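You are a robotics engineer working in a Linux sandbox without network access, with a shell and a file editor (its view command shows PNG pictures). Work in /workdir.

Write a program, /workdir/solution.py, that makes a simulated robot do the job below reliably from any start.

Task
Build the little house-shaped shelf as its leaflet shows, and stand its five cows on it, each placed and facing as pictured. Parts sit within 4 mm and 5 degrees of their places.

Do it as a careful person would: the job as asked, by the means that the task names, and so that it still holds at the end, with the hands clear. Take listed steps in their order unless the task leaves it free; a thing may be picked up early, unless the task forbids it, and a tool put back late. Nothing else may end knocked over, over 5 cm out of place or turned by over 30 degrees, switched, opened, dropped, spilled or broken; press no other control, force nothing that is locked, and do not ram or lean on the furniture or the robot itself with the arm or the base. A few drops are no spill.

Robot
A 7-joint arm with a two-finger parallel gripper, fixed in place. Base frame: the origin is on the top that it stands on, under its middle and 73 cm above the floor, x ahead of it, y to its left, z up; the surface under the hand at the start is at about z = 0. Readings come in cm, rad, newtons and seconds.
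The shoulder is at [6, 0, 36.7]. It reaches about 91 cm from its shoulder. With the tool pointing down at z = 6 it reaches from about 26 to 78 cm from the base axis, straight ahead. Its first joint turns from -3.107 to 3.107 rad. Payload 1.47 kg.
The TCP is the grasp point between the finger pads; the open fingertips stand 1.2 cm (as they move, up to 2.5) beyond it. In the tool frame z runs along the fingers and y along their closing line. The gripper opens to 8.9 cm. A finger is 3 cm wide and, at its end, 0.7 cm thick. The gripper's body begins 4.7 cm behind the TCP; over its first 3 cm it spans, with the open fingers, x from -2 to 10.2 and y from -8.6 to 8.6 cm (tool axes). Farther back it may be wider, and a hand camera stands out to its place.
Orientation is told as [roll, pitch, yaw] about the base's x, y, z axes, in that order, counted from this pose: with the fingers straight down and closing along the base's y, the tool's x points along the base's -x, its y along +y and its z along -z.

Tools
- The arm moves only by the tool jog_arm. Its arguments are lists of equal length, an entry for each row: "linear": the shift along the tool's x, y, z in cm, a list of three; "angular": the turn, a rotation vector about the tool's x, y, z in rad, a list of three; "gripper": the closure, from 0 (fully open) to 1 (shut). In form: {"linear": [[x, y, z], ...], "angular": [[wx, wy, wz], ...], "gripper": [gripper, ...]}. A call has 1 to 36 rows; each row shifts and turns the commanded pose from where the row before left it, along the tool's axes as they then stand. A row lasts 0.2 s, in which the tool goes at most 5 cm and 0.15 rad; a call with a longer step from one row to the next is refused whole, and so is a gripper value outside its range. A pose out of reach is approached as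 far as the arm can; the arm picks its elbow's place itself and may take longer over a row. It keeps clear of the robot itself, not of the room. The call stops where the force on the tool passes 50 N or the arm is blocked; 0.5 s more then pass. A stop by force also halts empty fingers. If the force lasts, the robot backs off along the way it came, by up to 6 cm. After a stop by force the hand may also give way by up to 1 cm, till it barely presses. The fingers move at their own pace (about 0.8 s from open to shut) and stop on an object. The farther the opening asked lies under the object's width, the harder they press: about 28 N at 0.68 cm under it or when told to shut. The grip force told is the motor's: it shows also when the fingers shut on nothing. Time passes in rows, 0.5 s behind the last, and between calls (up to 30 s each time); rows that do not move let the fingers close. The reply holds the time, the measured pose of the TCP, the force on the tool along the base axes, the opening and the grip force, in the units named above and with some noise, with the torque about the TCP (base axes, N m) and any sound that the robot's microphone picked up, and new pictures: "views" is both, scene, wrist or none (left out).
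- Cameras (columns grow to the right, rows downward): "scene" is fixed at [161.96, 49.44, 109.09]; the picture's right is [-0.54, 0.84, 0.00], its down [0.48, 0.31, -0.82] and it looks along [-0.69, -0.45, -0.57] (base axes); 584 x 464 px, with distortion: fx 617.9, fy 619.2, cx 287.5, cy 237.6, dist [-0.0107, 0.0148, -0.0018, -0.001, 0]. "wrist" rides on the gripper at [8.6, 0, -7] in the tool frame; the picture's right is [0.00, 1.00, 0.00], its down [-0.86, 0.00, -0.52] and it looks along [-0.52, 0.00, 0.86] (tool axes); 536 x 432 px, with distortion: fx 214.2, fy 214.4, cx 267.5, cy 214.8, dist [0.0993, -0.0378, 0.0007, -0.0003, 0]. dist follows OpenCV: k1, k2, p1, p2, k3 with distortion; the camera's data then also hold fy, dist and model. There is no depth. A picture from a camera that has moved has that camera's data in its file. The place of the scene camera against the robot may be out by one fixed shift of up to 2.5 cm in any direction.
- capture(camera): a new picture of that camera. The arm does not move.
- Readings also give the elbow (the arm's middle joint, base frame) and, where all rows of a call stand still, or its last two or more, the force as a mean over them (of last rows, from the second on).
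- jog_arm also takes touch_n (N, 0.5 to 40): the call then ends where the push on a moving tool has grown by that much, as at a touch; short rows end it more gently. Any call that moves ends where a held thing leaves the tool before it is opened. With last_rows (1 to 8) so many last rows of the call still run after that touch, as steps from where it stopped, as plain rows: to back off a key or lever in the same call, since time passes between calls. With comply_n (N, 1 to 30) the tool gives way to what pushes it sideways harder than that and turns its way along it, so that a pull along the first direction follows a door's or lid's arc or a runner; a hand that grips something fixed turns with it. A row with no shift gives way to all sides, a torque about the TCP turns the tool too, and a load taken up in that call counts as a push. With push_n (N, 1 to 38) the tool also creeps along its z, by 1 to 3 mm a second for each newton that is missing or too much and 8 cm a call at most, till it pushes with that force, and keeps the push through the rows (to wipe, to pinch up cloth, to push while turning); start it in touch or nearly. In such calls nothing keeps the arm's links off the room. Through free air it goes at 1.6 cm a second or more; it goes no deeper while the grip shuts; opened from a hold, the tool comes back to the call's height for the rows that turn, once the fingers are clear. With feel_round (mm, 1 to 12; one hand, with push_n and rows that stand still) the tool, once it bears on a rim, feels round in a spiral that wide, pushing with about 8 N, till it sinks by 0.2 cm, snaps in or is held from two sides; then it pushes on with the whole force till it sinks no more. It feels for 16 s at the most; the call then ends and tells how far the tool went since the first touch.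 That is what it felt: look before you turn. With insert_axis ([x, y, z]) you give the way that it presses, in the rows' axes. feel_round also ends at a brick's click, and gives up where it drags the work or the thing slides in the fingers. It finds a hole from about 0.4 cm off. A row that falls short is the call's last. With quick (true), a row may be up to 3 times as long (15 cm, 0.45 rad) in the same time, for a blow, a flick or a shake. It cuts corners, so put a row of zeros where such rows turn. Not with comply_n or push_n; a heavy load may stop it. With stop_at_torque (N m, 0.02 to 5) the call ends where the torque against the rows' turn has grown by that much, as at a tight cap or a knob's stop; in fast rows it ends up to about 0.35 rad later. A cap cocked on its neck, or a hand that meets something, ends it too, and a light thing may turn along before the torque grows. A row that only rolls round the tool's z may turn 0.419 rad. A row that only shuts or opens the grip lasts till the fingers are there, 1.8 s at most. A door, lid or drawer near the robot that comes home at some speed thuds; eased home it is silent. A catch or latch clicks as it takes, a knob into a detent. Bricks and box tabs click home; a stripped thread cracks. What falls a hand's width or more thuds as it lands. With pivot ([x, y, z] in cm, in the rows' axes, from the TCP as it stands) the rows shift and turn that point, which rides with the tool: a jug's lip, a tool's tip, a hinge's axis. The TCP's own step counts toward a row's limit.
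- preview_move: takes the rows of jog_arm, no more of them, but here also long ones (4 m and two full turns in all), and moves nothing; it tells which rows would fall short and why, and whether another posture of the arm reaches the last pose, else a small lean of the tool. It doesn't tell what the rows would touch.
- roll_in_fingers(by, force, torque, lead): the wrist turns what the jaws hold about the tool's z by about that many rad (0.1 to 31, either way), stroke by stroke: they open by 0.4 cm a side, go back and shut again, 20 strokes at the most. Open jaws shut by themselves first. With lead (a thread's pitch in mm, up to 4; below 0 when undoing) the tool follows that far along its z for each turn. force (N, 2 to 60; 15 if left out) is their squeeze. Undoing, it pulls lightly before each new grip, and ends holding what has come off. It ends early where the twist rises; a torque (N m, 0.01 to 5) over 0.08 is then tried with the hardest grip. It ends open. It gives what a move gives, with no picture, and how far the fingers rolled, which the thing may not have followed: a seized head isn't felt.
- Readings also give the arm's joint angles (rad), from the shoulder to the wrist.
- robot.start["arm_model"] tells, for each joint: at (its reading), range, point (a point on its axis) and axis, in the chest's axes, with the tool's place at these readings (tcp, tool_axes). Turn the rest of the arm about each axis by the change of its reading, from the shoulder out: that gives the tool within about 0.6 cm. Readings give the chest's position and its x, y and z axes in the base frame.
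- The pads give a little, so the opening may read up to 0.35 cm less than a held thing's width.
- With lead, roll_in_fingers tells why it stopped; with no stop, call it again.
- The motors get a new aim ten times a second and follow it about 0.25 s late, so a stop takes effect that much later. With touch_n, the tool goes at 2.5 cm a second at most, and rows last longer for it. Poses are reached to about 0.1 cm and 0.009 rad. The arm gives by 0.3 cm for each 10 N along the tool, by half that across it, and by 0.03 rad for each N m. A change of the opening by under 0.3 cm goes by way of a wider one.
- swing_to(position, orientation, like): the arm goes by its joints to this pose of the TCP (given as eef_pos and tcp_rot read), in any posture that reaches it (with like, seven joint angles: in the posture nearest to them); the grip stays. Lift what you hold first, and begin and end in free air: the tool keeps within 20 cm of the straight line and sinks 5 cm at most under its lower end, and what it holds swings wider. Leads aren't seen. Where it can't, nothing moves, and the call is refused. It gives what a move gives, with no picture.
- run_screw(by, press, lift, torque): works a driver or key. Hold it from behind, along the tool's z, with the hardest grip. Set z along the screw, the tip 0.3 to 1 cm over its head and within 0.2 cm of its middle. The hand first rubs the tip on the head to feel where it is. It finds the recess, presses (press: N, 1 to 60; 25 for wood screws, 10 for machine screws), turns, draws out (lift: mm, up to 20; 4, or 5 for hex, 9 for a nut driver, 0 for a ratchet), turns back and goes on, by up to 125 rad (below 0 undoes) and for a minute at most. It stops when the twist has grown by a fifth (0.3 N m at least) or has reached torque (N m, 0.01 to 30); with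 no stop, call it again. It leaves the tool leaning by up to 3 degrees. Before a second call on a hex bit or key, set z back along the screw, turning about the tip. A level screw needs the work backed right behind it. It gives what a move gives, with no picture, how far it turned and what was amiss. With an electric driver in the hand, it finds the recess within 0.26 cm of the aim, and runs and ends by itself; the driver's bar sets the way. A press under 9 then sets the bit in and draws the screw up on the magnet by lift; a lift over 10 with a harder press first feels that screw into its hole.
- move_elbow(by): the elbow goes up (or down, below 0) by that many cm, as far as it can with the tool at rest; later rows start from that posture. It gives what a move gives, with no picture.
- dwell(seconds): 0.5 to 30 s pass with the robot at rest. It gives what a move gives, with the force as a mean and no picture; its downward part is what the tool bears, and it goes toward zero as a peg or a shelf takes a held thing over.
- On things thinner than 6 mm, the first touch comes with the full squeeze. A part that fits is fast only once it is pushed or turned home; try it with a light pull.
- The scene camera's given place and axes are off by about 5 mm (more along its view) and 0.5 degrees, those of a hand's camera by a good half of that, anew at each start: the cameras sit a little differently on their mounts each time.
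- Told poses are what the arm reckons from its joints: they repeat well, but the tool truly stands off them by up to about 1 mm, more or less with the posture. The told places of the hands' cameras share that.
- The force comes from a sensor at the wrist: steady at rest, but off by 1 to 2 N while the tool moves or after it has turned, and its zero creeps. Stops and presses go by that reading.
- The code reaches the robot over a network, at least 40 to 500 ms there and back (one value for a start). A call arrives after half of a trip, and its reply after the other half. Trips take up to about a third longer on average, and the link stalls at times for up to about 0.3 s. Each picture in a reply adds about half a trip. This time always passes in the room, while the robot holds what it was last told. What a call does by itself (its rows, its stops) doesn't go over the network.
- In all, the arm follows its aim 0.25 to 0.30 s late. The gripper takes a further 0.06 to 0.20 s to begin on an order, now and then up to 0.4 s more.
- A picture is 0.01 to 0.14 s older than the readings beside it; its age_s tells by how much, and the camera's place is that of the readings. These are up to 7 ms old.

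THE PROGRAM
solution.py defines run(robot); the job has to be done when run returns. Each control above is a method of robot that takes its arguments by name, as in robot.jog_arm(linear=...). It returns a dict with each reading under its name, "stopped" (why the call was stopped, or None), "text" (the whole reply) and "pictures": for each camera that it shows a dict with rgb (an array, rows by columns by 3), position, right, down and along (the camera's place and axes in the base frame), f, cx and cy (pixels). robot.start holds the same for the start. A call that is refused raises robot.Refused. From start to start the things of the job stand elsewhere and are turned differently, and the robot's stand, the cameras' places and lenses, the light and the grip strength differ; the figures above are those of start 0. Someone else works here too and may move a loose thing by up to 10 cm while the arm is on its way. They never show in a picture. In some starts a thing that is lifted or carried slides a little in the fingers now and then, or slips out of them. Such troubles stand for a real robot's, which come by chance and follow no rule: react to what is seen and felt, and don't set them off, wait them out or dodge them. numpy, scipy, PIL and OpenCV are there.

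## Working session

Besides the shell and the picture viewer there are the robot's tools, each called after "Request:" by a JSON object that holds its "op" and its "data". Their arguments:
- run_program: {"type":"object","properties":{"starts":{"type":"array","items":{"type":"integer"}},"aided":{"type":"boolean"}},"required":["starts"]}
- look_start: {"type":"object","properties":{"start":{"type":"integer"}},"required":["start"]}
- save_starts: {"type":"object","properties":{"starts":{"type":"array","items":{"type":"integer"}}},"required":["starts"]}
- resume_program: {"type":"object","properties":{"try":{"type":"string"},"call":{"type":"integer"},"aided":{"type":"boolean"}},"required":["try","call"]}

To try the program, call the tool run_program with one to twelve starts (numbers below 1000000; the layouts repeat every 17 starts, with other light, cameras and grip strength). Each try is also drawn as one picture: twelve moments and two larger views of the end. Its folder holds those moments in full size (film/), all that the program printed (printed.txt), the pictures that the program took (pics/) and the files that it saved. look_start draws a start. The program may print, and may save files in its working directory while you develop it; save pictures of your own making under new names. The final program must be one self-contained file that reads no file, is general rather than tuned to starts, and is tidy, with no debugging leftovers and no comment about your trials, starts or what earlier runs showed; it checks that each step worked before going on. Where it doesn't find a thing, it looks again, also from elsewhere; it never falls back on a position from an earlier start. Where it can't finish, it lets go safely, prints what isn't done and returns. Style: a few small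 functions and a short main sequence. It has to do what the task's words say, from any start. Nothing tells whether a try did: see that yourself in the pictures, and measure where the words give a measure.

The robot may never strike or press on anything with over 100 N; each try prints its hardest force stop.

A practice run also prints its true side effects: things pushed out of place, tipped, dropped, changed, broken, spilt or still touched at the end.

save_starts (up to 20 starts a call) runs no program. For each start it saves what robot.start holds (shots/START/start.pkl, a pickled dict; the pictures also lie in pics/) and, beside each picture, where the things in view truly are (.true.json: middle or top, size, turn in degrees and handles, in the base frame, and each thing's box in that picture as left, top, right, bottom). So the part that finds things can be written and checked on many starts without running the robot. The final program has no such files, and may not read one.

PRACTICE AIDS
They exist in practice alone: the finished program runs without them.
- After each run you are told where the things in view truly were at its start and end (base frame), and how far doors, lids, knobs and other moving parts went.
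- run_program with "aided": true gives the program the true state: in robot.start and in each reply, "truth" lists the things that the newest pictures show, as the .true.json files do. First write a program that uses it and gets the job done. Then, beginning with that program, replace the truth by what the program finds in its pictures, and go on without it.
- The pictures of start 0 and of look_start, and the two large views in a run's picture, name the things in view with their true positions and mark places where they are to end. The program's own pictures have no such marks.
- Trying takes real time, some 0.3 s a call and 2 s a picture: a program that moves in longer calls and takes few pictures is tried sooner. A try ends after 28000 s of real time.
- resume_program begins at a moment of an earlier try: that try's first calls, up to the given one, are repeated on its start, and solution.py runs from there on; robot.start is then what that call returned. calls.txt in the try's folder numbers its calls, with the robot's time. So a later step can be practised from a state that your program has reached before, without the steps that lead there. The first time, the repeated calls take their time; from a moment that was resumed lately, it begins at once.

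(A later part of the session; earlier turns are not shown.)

View /workdir/runs/035_start185/film.png

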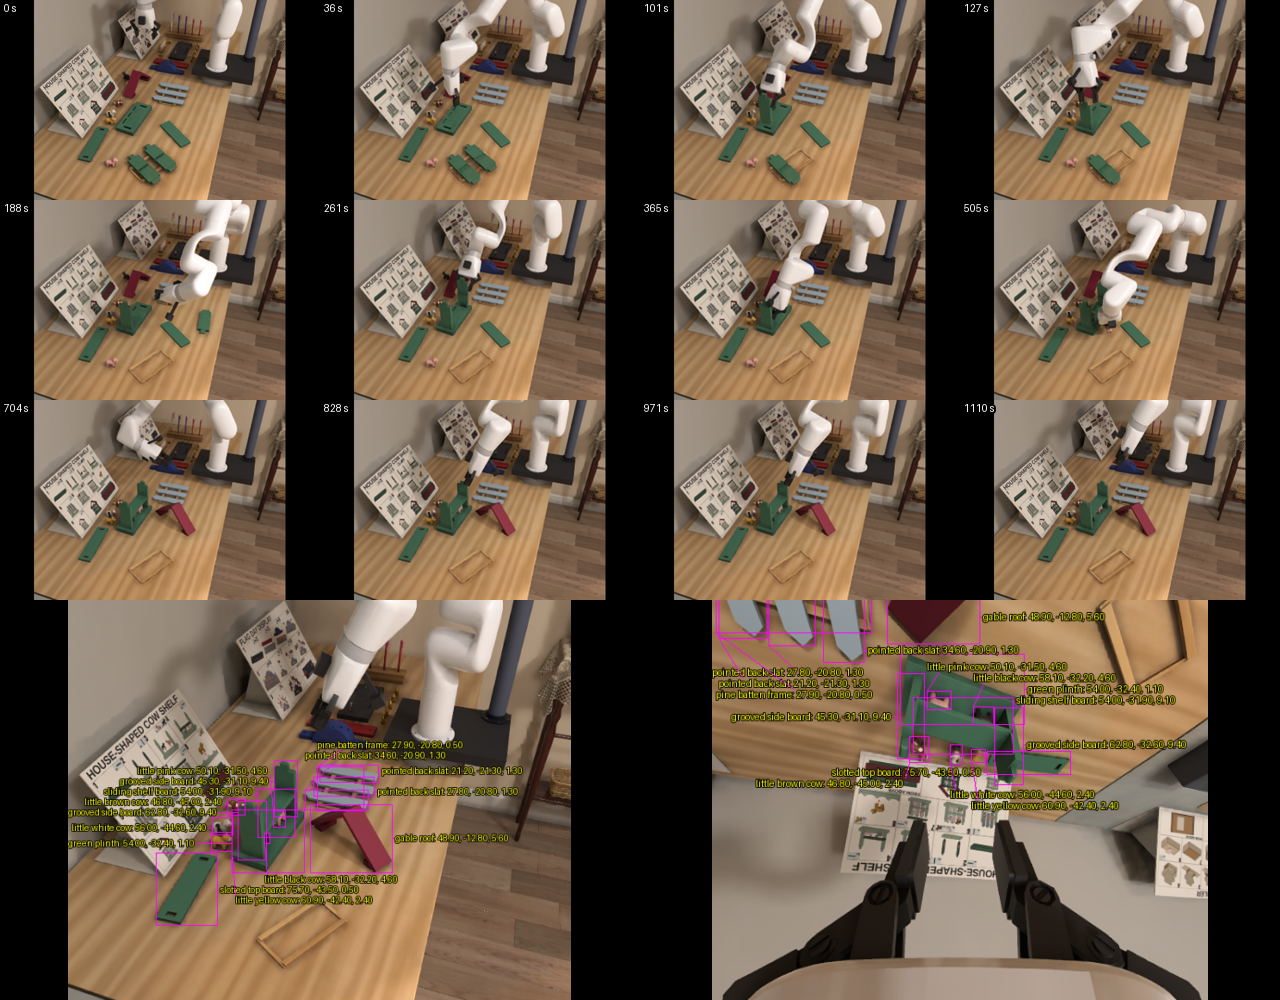

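View /workdir/runs/035_start191/film.png

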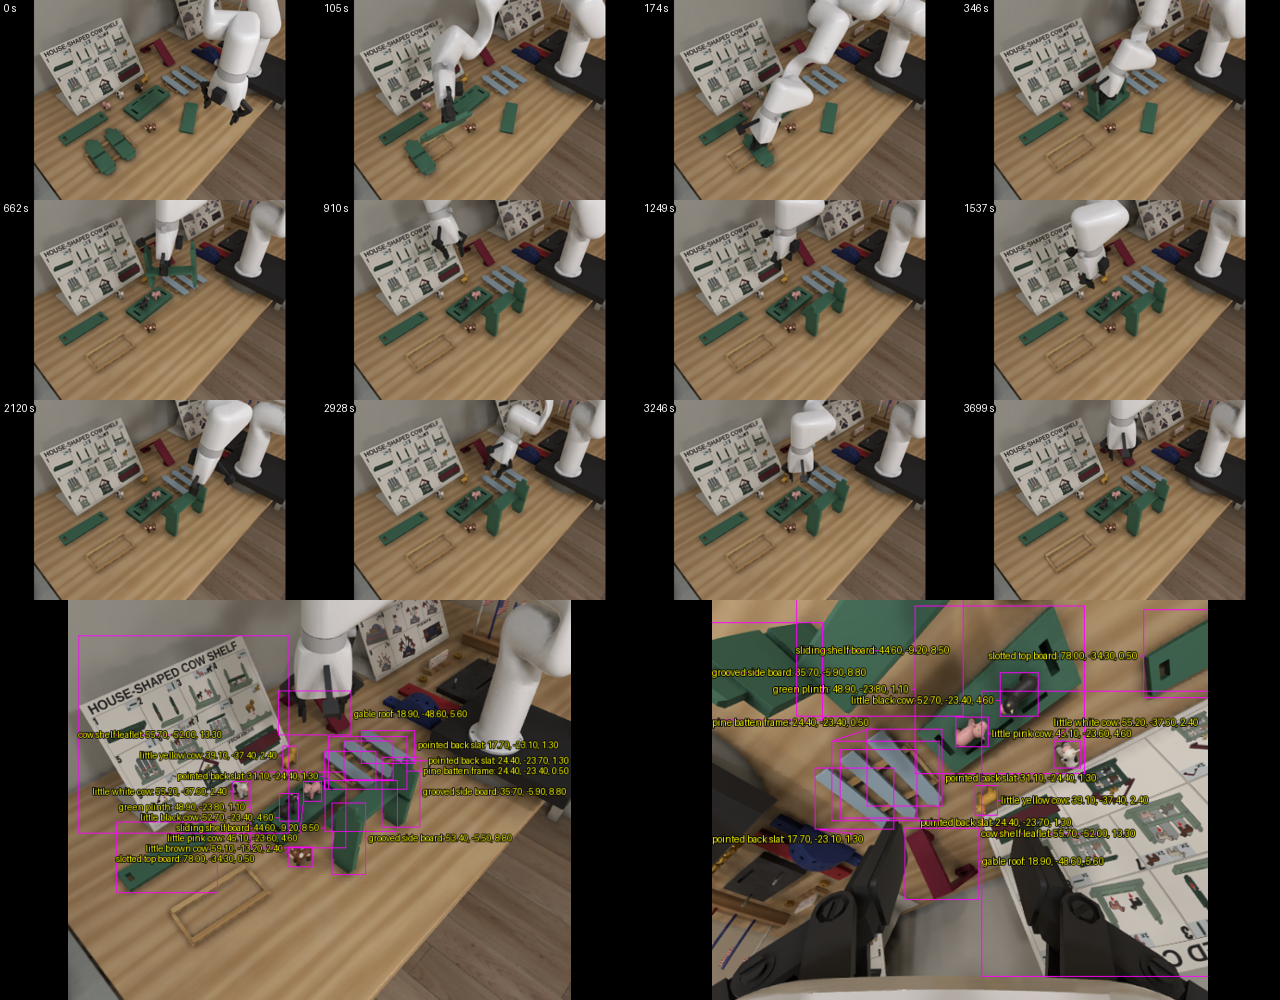

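```bash
cd /workdir && wc src/*.py && cat src/a_geom.py src/b_arm.py
```

```text
  293  1944 14397 src/a_geom.py
  117   714  6420 src/b_arm.py
  232  1681 13848 src/c_vis.py
  376  2493 21000 src/d_bench.py
  192  1410 11271 src/d_plan.py
  394  2078 18553 src/e_skill.py
 1604 10320 85489 total
"""Builds the house-shaped cow shelf in the order of its leaflet.

Parts are found by fitting their shapes to the hand camera's pictures. Lengths are in cm and
poses are 4 x 4 matrices. In the plinth's frame x is to the right, y to the back and z up.
"""
from collections import Counter, namedtuple
from contextlib import suppress
from functools import cache, cached_property
from itertools import compress, islice, product

import cv2
import numpy as np
from numpy.linalg import inv, norm
from scipy.ndimage import gaussian_filter, map_coordinates, maximum_filter1d
from scipy.optimize import least_squares
from scipy.spatial import ConvexHull, cKDTree
from scipy.spatial.transform import Rotation


class Setback(Exception):
    """A step did not go as planned."""


class Mishap(Setback):
    """A part slipped or was moved; the same plan may work the next time."""


# ---------------------------------------------------------------- geometry

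def pose(x=0, y=0, z=0, yaw=0, pitch=0, roll=0):
    return screw([x, y, z, *Rotation.from_euler("ZYX", [yaw, pitch, roll], degrees=True).as_rotvec()])


def screw(six):
    """The pose made of a shift and a rotation vector."""
    result = np.eye(4)
    result[:3, 3], result[:3, :3] = six[:3], Rotation.from_rotvec(six[3:6]).as_matrix()
    return result


def offset(a, b):
    """The shift and the rotation vector that lead from pose a to pose b, in a's axes."""
    step = inv(a) @ b
    return step[..., :3, 3], Rotation.from_matrix(step[..., :3, :3]).as_rotvec()


def near(a, b, cm, degrees):
    shift, turn = offset(a, b)
    return norm(shift) < cm and norm(turn) < np.radians(degrees)


def up(height, place):
    return pose(z=height) @ place


def level_shift(length, yaw):
    return pose(*length * pose(yaw=yaw)[:2, 0])


def apply(poses, points):
    return np.asarray(points) @ poses[..., :3, :3].swapaxes(-1, -2) + poses[..., None, :3, 3]


def box(xs, ys, zs):
    return list(product(xs, ys, zs))


def both(value):
    return -value, value


def prism(half_width, *profile):
    return [(x, y, z) for x, z in profile for y in both(half_width)]


def capsule(*spheres):
    rays = np.array([ray for ray in product(range(-2, 3), repeat=3) if 2 in np.abs(ray)])
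    return np.vstack([middle + radius * rays / norm(rays, axis=1)[:, None] for *middle, radius in spheres])


def mirrored(solids, signs):
    return solids + [np.multiply(solid, signs) for solid in solids]


def skin(solids, spacing):
    """Points all over the surface of some convex solids."""
    points = []
    for hull in map(ConvexHull, solids):
        for corners in hull.points[hull.simplices]:
            n = int(norm(np.ptp(corners, axis=0)) / spacing) + 1
            i, j = np.triu_indices(n + 1)
            points.append(np.c_[i, j - i, n - j] @ corners / n)
    points = np.vstack([*solids, *points])
    return points[np.unique(np.round(points / spacing), axis=0, return_index=True)[1]]


# ---------------------------------------------------------------- the hand and the kit

DOWN = pose(pitch=180)
OVER = pose(roll=180)
HAND_CAMERA = 8.6, 0, -7
ROBOT_PLATE = [box(both(14), (-12.7, 21.5), (6.5, 10))]
ROBOT_POLE = [box((-13, -8), (17.5, 22.5), (99, 100))]
WRIST_BEARING_AT_POLE = 1.9
FOREARM = skin([capsule((0, 0.3, 0, 3.9), (0, -6, 0, 3.9), (0, -6, -8, 3.9), (0, 0, -24, 4.5))], 0.8)


def fingertip(opening):
    """How far the fingers reach beyond the TCP."""
    return np.sqrt(5.7 ** 2 - (opening / 2 - 0.83) ** 2) - 3.2


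def hand_solids(opening):
    y, z = opening / 2, fingertip(opening)
    finger = [box(both(1.55), (y, y + 0.7), (z - 4.2, z - 0.2)) + box(both(1.35), (y, y + 0.7), [z]),
              box(both(0.8), (y, y + 1.5), (z - 4.7, z - 1.05)),
              box(both(1.45), (y + 0.65, y + 1.6), (z - 5.3, z - 4.2)) + box(both(1.9), (0.8, 1.8), [-7.9]),
              box(both(1), [y + 1.8], [z - 4.6]) + box(both(1), (1, 5.3), [-10])
              + box(both(1), [5.55 + 0.76 * y], (-3.55 - 0.76 * y, -4.5 - 0.76 * y))]
    body = [box(both(2.2), both(3.8), [-4.7]) + box(both(3.75), both(4), [-15.5]),
            box(both(4), both(4), (-24, -15.5)), box((-5.6, -3), both(2), (-12.4, -8.65))]
    camera = [prism(1.25, (8, -8.2), (10.2, -7), (11.3, -8.9), (9.2, -10.2)),
              prism(0.5, (3.3, -12.6), (8.4, -9.1), (9, -9.9), (3.9, -13.4))]
    return mirrored(finger, (1, -1, 1)) + body + camera


@cache
def hand_skin(opening):
    return skin(hand_solids(opening), 0.5)


@cache
def hand_faces(opening):
    return [ConvexHull(solid).equations for solid in hand_solids(opening)]


def room(tool, opening, points):
    """How far the hand stays from some points."""
    points = apply(inv(tool), points).T
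    return min((faces[:, :3] @ points + faces[:, 3:]).max(axis=0).min() for faces in hand_faces(opening))


class Grasp:
    """The tool's pose in a part's frame, the part's width between the pads, and how doubtful the hold is."""

    def __init__(self, tool, width, doubt):
        self.tool, self.width, self.doubt = tool, width, doubt


def grasps(width, spots, leans, rolls=(0,), frame=np.eye(4), turns=(0, 180), doubt=0):
    """Ways to pinch a part along the frame's y, the best first.

    The pads' lowest corner lies at a spot (x, z). The hand leans toward +x and rolls toward -y.
    At turn 0 the camera is on the side of -x.
    """
    return [Grasp(frame @ pose(roll=roll) @ pose(x, 0, z, pitch=lean) @ pose(-1.55 * np.sign(lean), 0, fingertip(width), turn) @ DOWN,
                  width, doubt + abs(roll) / 50) for turn, (x, z), lean, roll in product(turns, spots, leans, rolls)]


def board_grasps(xs, end, width, thickness, faces=(np.eye(4),)):
    """Ways to shift a board, however it lies: across a face at these xs, from an end, or by a long edge."""
    spots, result = [(x, 0.1 - thickness / 2) for x in xs], []
    for face in faces:
        result += grasps(width, spots, (0, 30, -30, 55, -55), frame=face)
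        result += grasps(width, [(x, thickness / 2 - 0.35) for x in xs], (0, 15, -15), frame=face, doubt=0.5)
        for roll in (10, 20, 32):
            result += grasps(width, [(x, 0.25 - thickness / 2 - width * roll / 120) for x in xs], (0, 25, -25), both(roll), face)
    for sign in (1, -1):
        result += grasps(width, [(0.9, -1.6), (-0.9, -1.6)], (15, -15), frame=pose(sign * end, pitch=sign * 90), doubt=0.3)
        result += grasps(thickness, [(0, -2.4)], [0], frame=pose(sign * end, pitch=sign * 90) @ pose(yaw=90), doubt=0.3)
        result += grasps(thickness, [(x, -1.4) for x in xs], (0, 30, -30), frame=pose(0, sign * width / 2, roll=-sign * 90))
    return result


class Kind:
    """A sort of part: its shape, how it may rest, the grasps to mount it and those to shift it."""

    def __init__(self, name, colours, solids, rests, firm=(), rough=(), cuts=()):
        self.name, self.colours, self.solids, self.rests = name, colours, solids, rests
        self.is_cow = name.endswith("cow")
        self.firm, self.rough, self.cuts = firm, rough, cuts

    @cached_property
    def skin(self):
        return skin(self.solids, 0.25)

    @cached_property
    def probes(self):
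        return np.random.default_rng(0).choice(self.skin, 120, replace=False)

    @cached_property
    def faces(self):
        return [ConvexHull(solid).equations for solid in self.solids]

    @cached_property
    def grasps(self):
        """The firm grasps, and the rough ones in which nothing but the pads meets the part."""
        return self.firm + [grasp for grasp in self.rough if room(grasp.tool, grasp.width + 1, self.skin[::2]) > 0.1
                            and room(grasp.tool, grasp.width - 0.8, self.skin[::2]) < -0.1]


def cow(colour, *patches):
    head = 1.39, 0, 1.39, 0.89
    legs = [capsule((hoof, 0.56, -1.95, 0.47), (hip, 0.43, -0.57, 0.6)) for hoof, hip in ((-1.64, -1.75), (0.89, 0.58))]
    solids = [capsule((-1.52, 0, -0.08, 1.03), (0.48, 0, -0.06, 0.96)), capsule((0.5, 0, 0.1, 0.7), head),
              capsule(head, (2.15, 0, 1.03, 0.54)), capsule(*[(1.4, y, 1.82, 0.15) for y in both(1.23)])]
    nose_to_rump = [Grasp(pose(0.1, 0, 0.47, pitch=-13) @ pose(yaw=90 + skew, pitch=angle)
                          @ pose(side * (1.55 - depth), 0, fingertip(5.3) - depth, turn) @ DOWN, 5.3, 0.6 + abs(skew) / 50)
                    for skew, depth, angles in ((0, 0.72, range(-180, 180, 5)), (23, 0.95, both(55)), (-23, 0.95, both(55)))
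                    for angle, side, turn in product(angles, (1, -1), (0, 180))]
    fallen = [pose(z=z, pitch=pitch, roll=roll) for z, pitch, lean in ((1.2, -3, 86), (1.5, -17, 128)) for roll in (lean, -lean)]
    return Kind(colour + " cow", dict.fromkeys(("pink", *patches), 0.15) | {colour: 1}, solids + mirrored(legs, (1, -1, 1)),
                [pose(z=2.39), *fallen],
                grasps(2, [(-0.6, -2)], [0]) + grasps(2, [(-0.45, -2)], [18])
                + grasps(2, [(-0.65, -1.4), (-0.6, -1.25)], [27]) + grasps(2, [(-0.8, -1.2)], [32]),
                grasps(2, [(-1.8, -1.9)], (-20, -40))
                + [grasp for spot, leans in (((-0.6, -1.3), (0, 24)), ((-1.2, -1.1), [36]), ((-1.9, -1.3), (-10, -25, -40)))
                   for grasp in grasps(2, [spot], leans, (12, -12, 20, -20), doubt=0.2)] + nose_to_rump
                + grasps(2, [(-0.8, -0.5), (-1.6, 0.6)], (0, -20, 20), (0, 15, -15, 28, -28), OVER, doubt=0.4)
                + [grasp for roll in both(90) for grasp in grasps(3.4, [(-1.4, -1)], (0, 30, -30), frame=pose(z=-0.72, roll=roll), doubt=0.5)])


PLINTH = Kind("plinth", {"green": 1}, [box(both(11), both(4.7), (0, 2.2))], [pose()],
              cuts=[box((x - 0.54, x + 0.54), (-2.54, 1.54), [2.2]) for x in both(8.8)]
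              + [box((x - 1.84, x + 1.84), (2.61, 3.29), [2.2]) for x in (-5.2, 0, 5.2)])
SIDE = Kind("side board", {"green": 1},
            [box((-7.2, 6.6), both(2.8), (-0.7, 0.1)), box((-7.2, -0.85), both(2.8), both(0.7)),
             box((0.23, 6.6), both(2.8), both(0.7)),
             box((-8.68, -7.2), both(2), both(0.5)) + box([-8.8], both(1.88), both(0.38)),
             box((6.6, 8.5), both(1.1), both(0.5)) + box([8.8], both(0.8), both(0.2))],
            [pose(z=z, roll=roll) for roll in (0, 180) for z in (0.7, 1.7)],
            [grasp for frame in (pose(), OVER)
             for grasp in grasps(5.6, [(2, -0.62), (5.3, -0.62)], (45, 55, 35, 25), frame=frame, turns=[0])],
            board_grasps((-3, 2.5, -6, 5.5), 6.6, 5.6, 1.4, (pose(), OVER))
            + grasps(4, [(-9, -0.4)], [0], doubt=0.3) + grasps(2.2, [(8.4, -0.45)], [0], doubt=0.3),
            cuts=[box((-0.85, 0.23), both(2.8), [0.7])])
SLAT = Kind("slat", {"slat": 1, "black": 0.1, "white": 0.1}, [box((-8.8, 7.2), both(1.8), both(0.3)) + box([8.8], [0], both(0.3))],
            [pose(z=0.3), pose(z=1.3)],
            grasps(3.6, [(1.8, -0.7), (5.7, -0.7)], (45, 35, 55, 66), turns=[0])
            + grasps(3.6, [(1.8, -0.33), (5.7, -0.33)], (45, 35, 55), turns=[0], doubt=0.6),
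            board_grasps((-0.5, 4, -4.5, -8), 8.5, 3.6, 0.6))
SHELF = Kind("shelf board", {"green": 1},
             [box(both(8.65), both(2.55), both(0.5)) + box(both(8.4), both(2.82), both(0.35))], [pose(z=0.5)],
             grasps(5.6, [(0, -0.4)], (0, 12, -12, 25, -25)),
             board_grasps((0, 4, -4, 7, -7), 8.6, 5.6, 1))
TOP = Kind("top board", {"green": 1}, [box(both(10.4), both(2.8), both(0.5))], [pose(z=0.5)],
           grasps(5.6, [(2.6, -0.45), (-2.6, -0.45)], (42, -42)) + grasps(5.6, [(9, -0.4), (-9, -0.4)], [0]),
           board_grasps((0, 4, -4, 8, -8), 10.4, 5.6, 1),
           cuts=[box((x - 0.57, x + 0.57), both(1.16), [0.5]) for x in both(8.8)])
ROOF = Kind("roof", {"roof": 1},
            mirrored([prism(2.8, (0, 11.2), (0, 10), (11.5, 0.25), (12.1, 0.95)), box((7.5, 10.4), both(2.8), (0, 1.2))], (-1, 1, 1)),
            [pose(), pose(0, 5.6, 2.8, roll=90), pose(-4, 0, 8.55, pitch=139.7)],
            grasps(5.6, [(0, 8.2)], (0, 20, -20, 40, -40)),
            grasps(5.6, [(6, 3.5), (-6, 3.5)], (0, 30, -30))
            + [grasp for x, slope in ((4.5, -139.7), (-4.5, -40.3))
               for grasp in grasps(0.92, [(0, -0.2)], (45, 55, 35), frame=pose(x, 0, 6.8, pitch=slope, roll=-90))]
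            + [grasp for pitch in (60, -60, 100, -100)
               for grasp in grasps(5.6, [(0, -2.6)], (0, 20, -20), frame=pose(z=10.6, pitch=pitch), doubt=0.3)])
BLACK, WHITE = cow("black", "white", "slat"), cow("white", "black", "slat")
PINK, BROWN, YELLOW = cow("pink", "brown"), cow("brown", "white"), cow("yellow")
LEAFLET = Kind("leaflet", {"white": 1, "slat": 0.5}, [prism(21, (-9.65, 0), (3.85, 26.5), (4, 26.4), (-9.4, 0))], [pose()])
BATTENS = box((-4.4, -4.1, 3.6, 3.9), np.arange(-4.5, 4.6, 0.3), [0])
WALL = [box((12, 16), both(60), (59, 60))]

Fit = namedtuple("Fit", "lead_in axes depth caught aim stride tries room")
Step = namedtuple("Step", "kind homes fit")


def step(kind, fit, x, y, z, yaws, pitch=0):
    """A part's place on the plinth, in each of the turns that look alike."""
    return Step(kind, [pose(x, y, z, yaw, pitch) for yaw in yaws], fit)


# How a part goes in: from the lead-in point, against the z of the axes, and so deep. It is caught in its
# opening when only so much is left. The tries at the opening spread from the aim by the stride along x and y.
# Room is what the hand needs around it.
MORTISE = Fit((0, 0, 4.5), pose(), 1.6, 0.8, (0, 0), (0.12, 0.07), 16, 0.25)
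SLOT = Fit((0, 1, 3), pose(), 1.6, 0.8, (0, 0), (0.03, 0.05), 16, 0.1)
GROOVES = Fit((0, 0, 8), pose(roll=90), 5.6, 4.8, (0, 0.06), (0.07, 0.1), 8, 1)
TENONS = Fit((0, 0, 3.5), pose(), 2.2, 1.3, (0, 0), (0.15, 0.15), 7, 0.1)
TENON_ENDS = Fit((0, 0, 2.5), pose(), 1.2, 0.45, (0, 0), (0.15, 0.15), 8, 0.25)
STANDING = Fit((0, 0, 1.5), pose(), 0, 2, (0, 0), (0, 0), 0, 0.27)

STEPS = [step(SIDE, MORTISE, -8.8, -0.5, 9.4, [180], -90), step(SIDE, MORTISE, 8.8, -0.5, 9.4, [0], -90),
         step(BLACK, STANDING, -4.05, -0.55, 4.59, [-1]), step(PINK, STANDING, 4.05, -0.5, 4.59, [179]),
         step(SHELF, GROOVES, 0, -0.5, 9.1, [0, 180]),
         *[step(SLAT, SLOT, x, 2.95, 9.4, [90, -90], -90) for x in (-5.2, 5.2, 0)],
         step(BROWN, STANDING, -4.03, -0.55, 11.95, [0]), step(WHITE, STANDING, 4.03, -0.55, 11.95, [179.5]),
         step(TOP, TENONS, 0, -0.5, 16.5, [0, 180]),
         step(YELLOW, STANDING, -0.05, -0.57, 19.39, [0]),
         step(ROOF, TENON_ENDS, 0, -0.5, 17, [0, 180])]


# ---------------------------------------------------------------- the arm

class Arm:
    """The robot's kinematics and its plain moves."""

    def __init__(self, robot):
        self.robot, self.reply, self.closure, self.held_width = robot, robot.start, 0.0, None
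        self.model = {key: np.array(robot.start["arm_model"][key], float) for key in ("at", "range", "axis", "point")}
        self.model["axis"] /= norm(self.model["axis"], axis=1)[:, None]
        self.model["point"] += robot.start["chest position"]
        self.first = self.aim = self.tool
        self.barred = []

    @property
    def tool(self):
        return pose(*self.reply["eef_pos"], *np.degrees(self.reply["tcp_rot"])[::-1]) @ DOWN

    @property
    def joints(self):
        return np.array(self.reply["joint angles"])

    @property
    def opening(self):
        return round(self.reply["width"], 1)

    def forward(self, postures):
        """The tool's poses, and the joints' axes and places, for some postures."""
        moved, axes, points = np.tile(np.eye(4), (len(postures), 1, 1)), [], []
        for axis, point, angles in zip(self.model["axis"], self.model["point"], (postures - self.model["at"]).T):
            axes.append(moved[:, :3, :3] @ axis)
            points.append(apply(moved, [point])[:, 0])
            moved[:, :3, :3] = moved[:, :3, :3] @ Rotation.from_rotvec(np.outer(angles, axis)).as_matrix()
            moved[:, :3, 3] = points[-1] - moved[:, :3, :3] @ point
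        return moved @ self.first, np.stack(axes, 1), np.stack(points, 1)

    def wrists(self, postures):
        """The forearm's poses for some postures."""
        _, axes, points = self.forward(postures)
        return np.stack([np.cross(axes[:, 5], axes[:, 4]), axes[:, 5], axes[:, 4], points[:, 5]], axis=2)

    def solve(self, goals, seed=None):
        """Postures for some poses of the tool, near the seed or elbow-up, and which of them get there with ease."""
        goals = np.array(goals)
        low, high = self.model["range"].T + [[0.1], [-0.1]]
        if seed is None or abs(seed[..., 2]).max() < 1.3:
            low[1:4], high[2:4] = (-0.9, -1.15, 0.55), (1.15, 2.9)
        postures, keenness = np.tile([0, 0.3, 0, 1.6, 0, 1.2, 0], (len(goals), 1)), np.array([1, 1, 0.4, 1, 0.7, 1, 1])
        wrist = apply(goals, [(0, 0, -24)])[:, 0] - self.model["point"][0]
        postures[:, 0] = bearings = np.arctan2(wrist[:, 1], wrist[:, 0])
        if seed is not None:
            postures[:] = seed
        for turn in range(48 if seed is None else 24):
            tools, axes, points = self.forward(postures)
            miss = np.c_[(goals - tools)[:, :3, 3] / 30, Rotation.from_matrix((goals @ inv(tools))[:, :3, :3]).as_rotvec()]
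            if seed is None and turn in (0, 1, 2, 18):
                postures[:, 6] = (postures[:, 6] + (miss[:, 3:] * axes[:, 6]).sum(axis=1) + np.pi) % (2 * np.pi) - np.pi
                continue
            ease = np.where((postures == low) | (postures == high), 0.05, keenness)
            slopes = np.dstack([np.cross(axes, tools[:, None, :3, 3] - points) / 30, axes]) * ease[..., None]
            change = (slopes @ np.linalg.solve(slopes.swapaxes(1, 2) @ slopes + 0.002 * np.eye(6), miss[..., None]))[..., 0] * ease
            postures += change / np.maximum(1, abs(change).max(axis=1) / 0.3)[:, None]
            bounded = 6 if seed is None and turn < 18 else 7
            postures[:, :bounded] = np.clip(postures, low, high)[:, :bounded]
        for barred in self.barred:
            miss[(norm((goals - barred)[:, :2, 3], axis=1) < 4) & (norm((goals - barred)[:, :3, :3], axis=(1, 2)) < 0.3)] = 1
        return postures, (abs(miss).max(axis=1) < 0.003) & (bearings < WRIST_BEARING_AT_POLE)

    def note(self, reply, aim):
        self.reply = reply
        self.aim = self.tool if reply["stopped"] or "out of reach" in reply["text"] else aim
        if self.held_width and ("left the tool" in (reply["stopped"] or "") or abs(self.opening - self.held_width) > 0.5):
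            self.held_width = None
            raise Mishap("the part slipped out of the fingers")

    def rows(self, poses, **options):
        """Goes through the poses, one a row. Returns why it stopped early, or None."""
        for first in range(0, len(poses), 36):
            batch = np.array([self.aim, *poses[first:first + 36]])
            shifts, turns = offset(batch[:-1], batch[1:])
            self.note(self.robot.jog_arm(linear=shifts.tolist(), angular=turns.tolist(),
                                         gripper=[self.closure] * len(shifts), **options), batch[-1])
            if self.reply["stopped"] or not near(self.aim, batch[-1], 1, 3):
                break
        return self.reply["stopped"]

    def swing(self, start, end):
        """Goes by the joints from one posture to another, in stages that keep it on that path."""
        stages = np.linspace(start, end, int(abs(end - start).max() / 1.2) + 2)
        for before, posture in zip(stages, stages[1:]):
            path = self.forward(np.linspace(before, posture, 30))[0]
            angles = Rotation.from_matrix((path[-1] @ inv(DOWN))[:3, :3]).as_euler("xyz")
            try:
                self.note(self.robot.swing_to(position=path[-1, :3, 3].tolist(), orientation=angles.tolist(), like=posture.tolist()), path[-1])
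            except self.robot.Refused:
                self.rows(path)
            if self.reply["stopped"]:
                raise Setback(self.reply["stopped"])

    def go(self, goal, pace=0.7, **options):
        """Goes straight to the goal through what should be free air. In longer rows the tool may stray from the line."""
        if not near(self.aim, goal, 0.01, 0.05) and self.line(goal, pace, **options):
            raise Setback(self.reply["stopped"])
        if not near(self.aim, goal, 1.2, 4):
            self.barred.append(goal)
            raise Setback("the arm falls short")

    def line(self, goal, pace, **options):
        """Goes straight to the goal at pace cm a row. Returns why it stopped early, or None."""
        six = np.r_[offset(self.aim, goal)]
        n = int(max(norm(six[:3]) / pace, norm(six[3:]) / 0.05)) + 1
        return self.rows([self.aim @ screw(six * (i + 1) / n) for i in range(n)], **options)

    def open(self, width):
        self.closure, self.held_width = float(np.clip(1 - width / 8.88, 0, 1)), None
        self.rows([self.aim] * 4)
```

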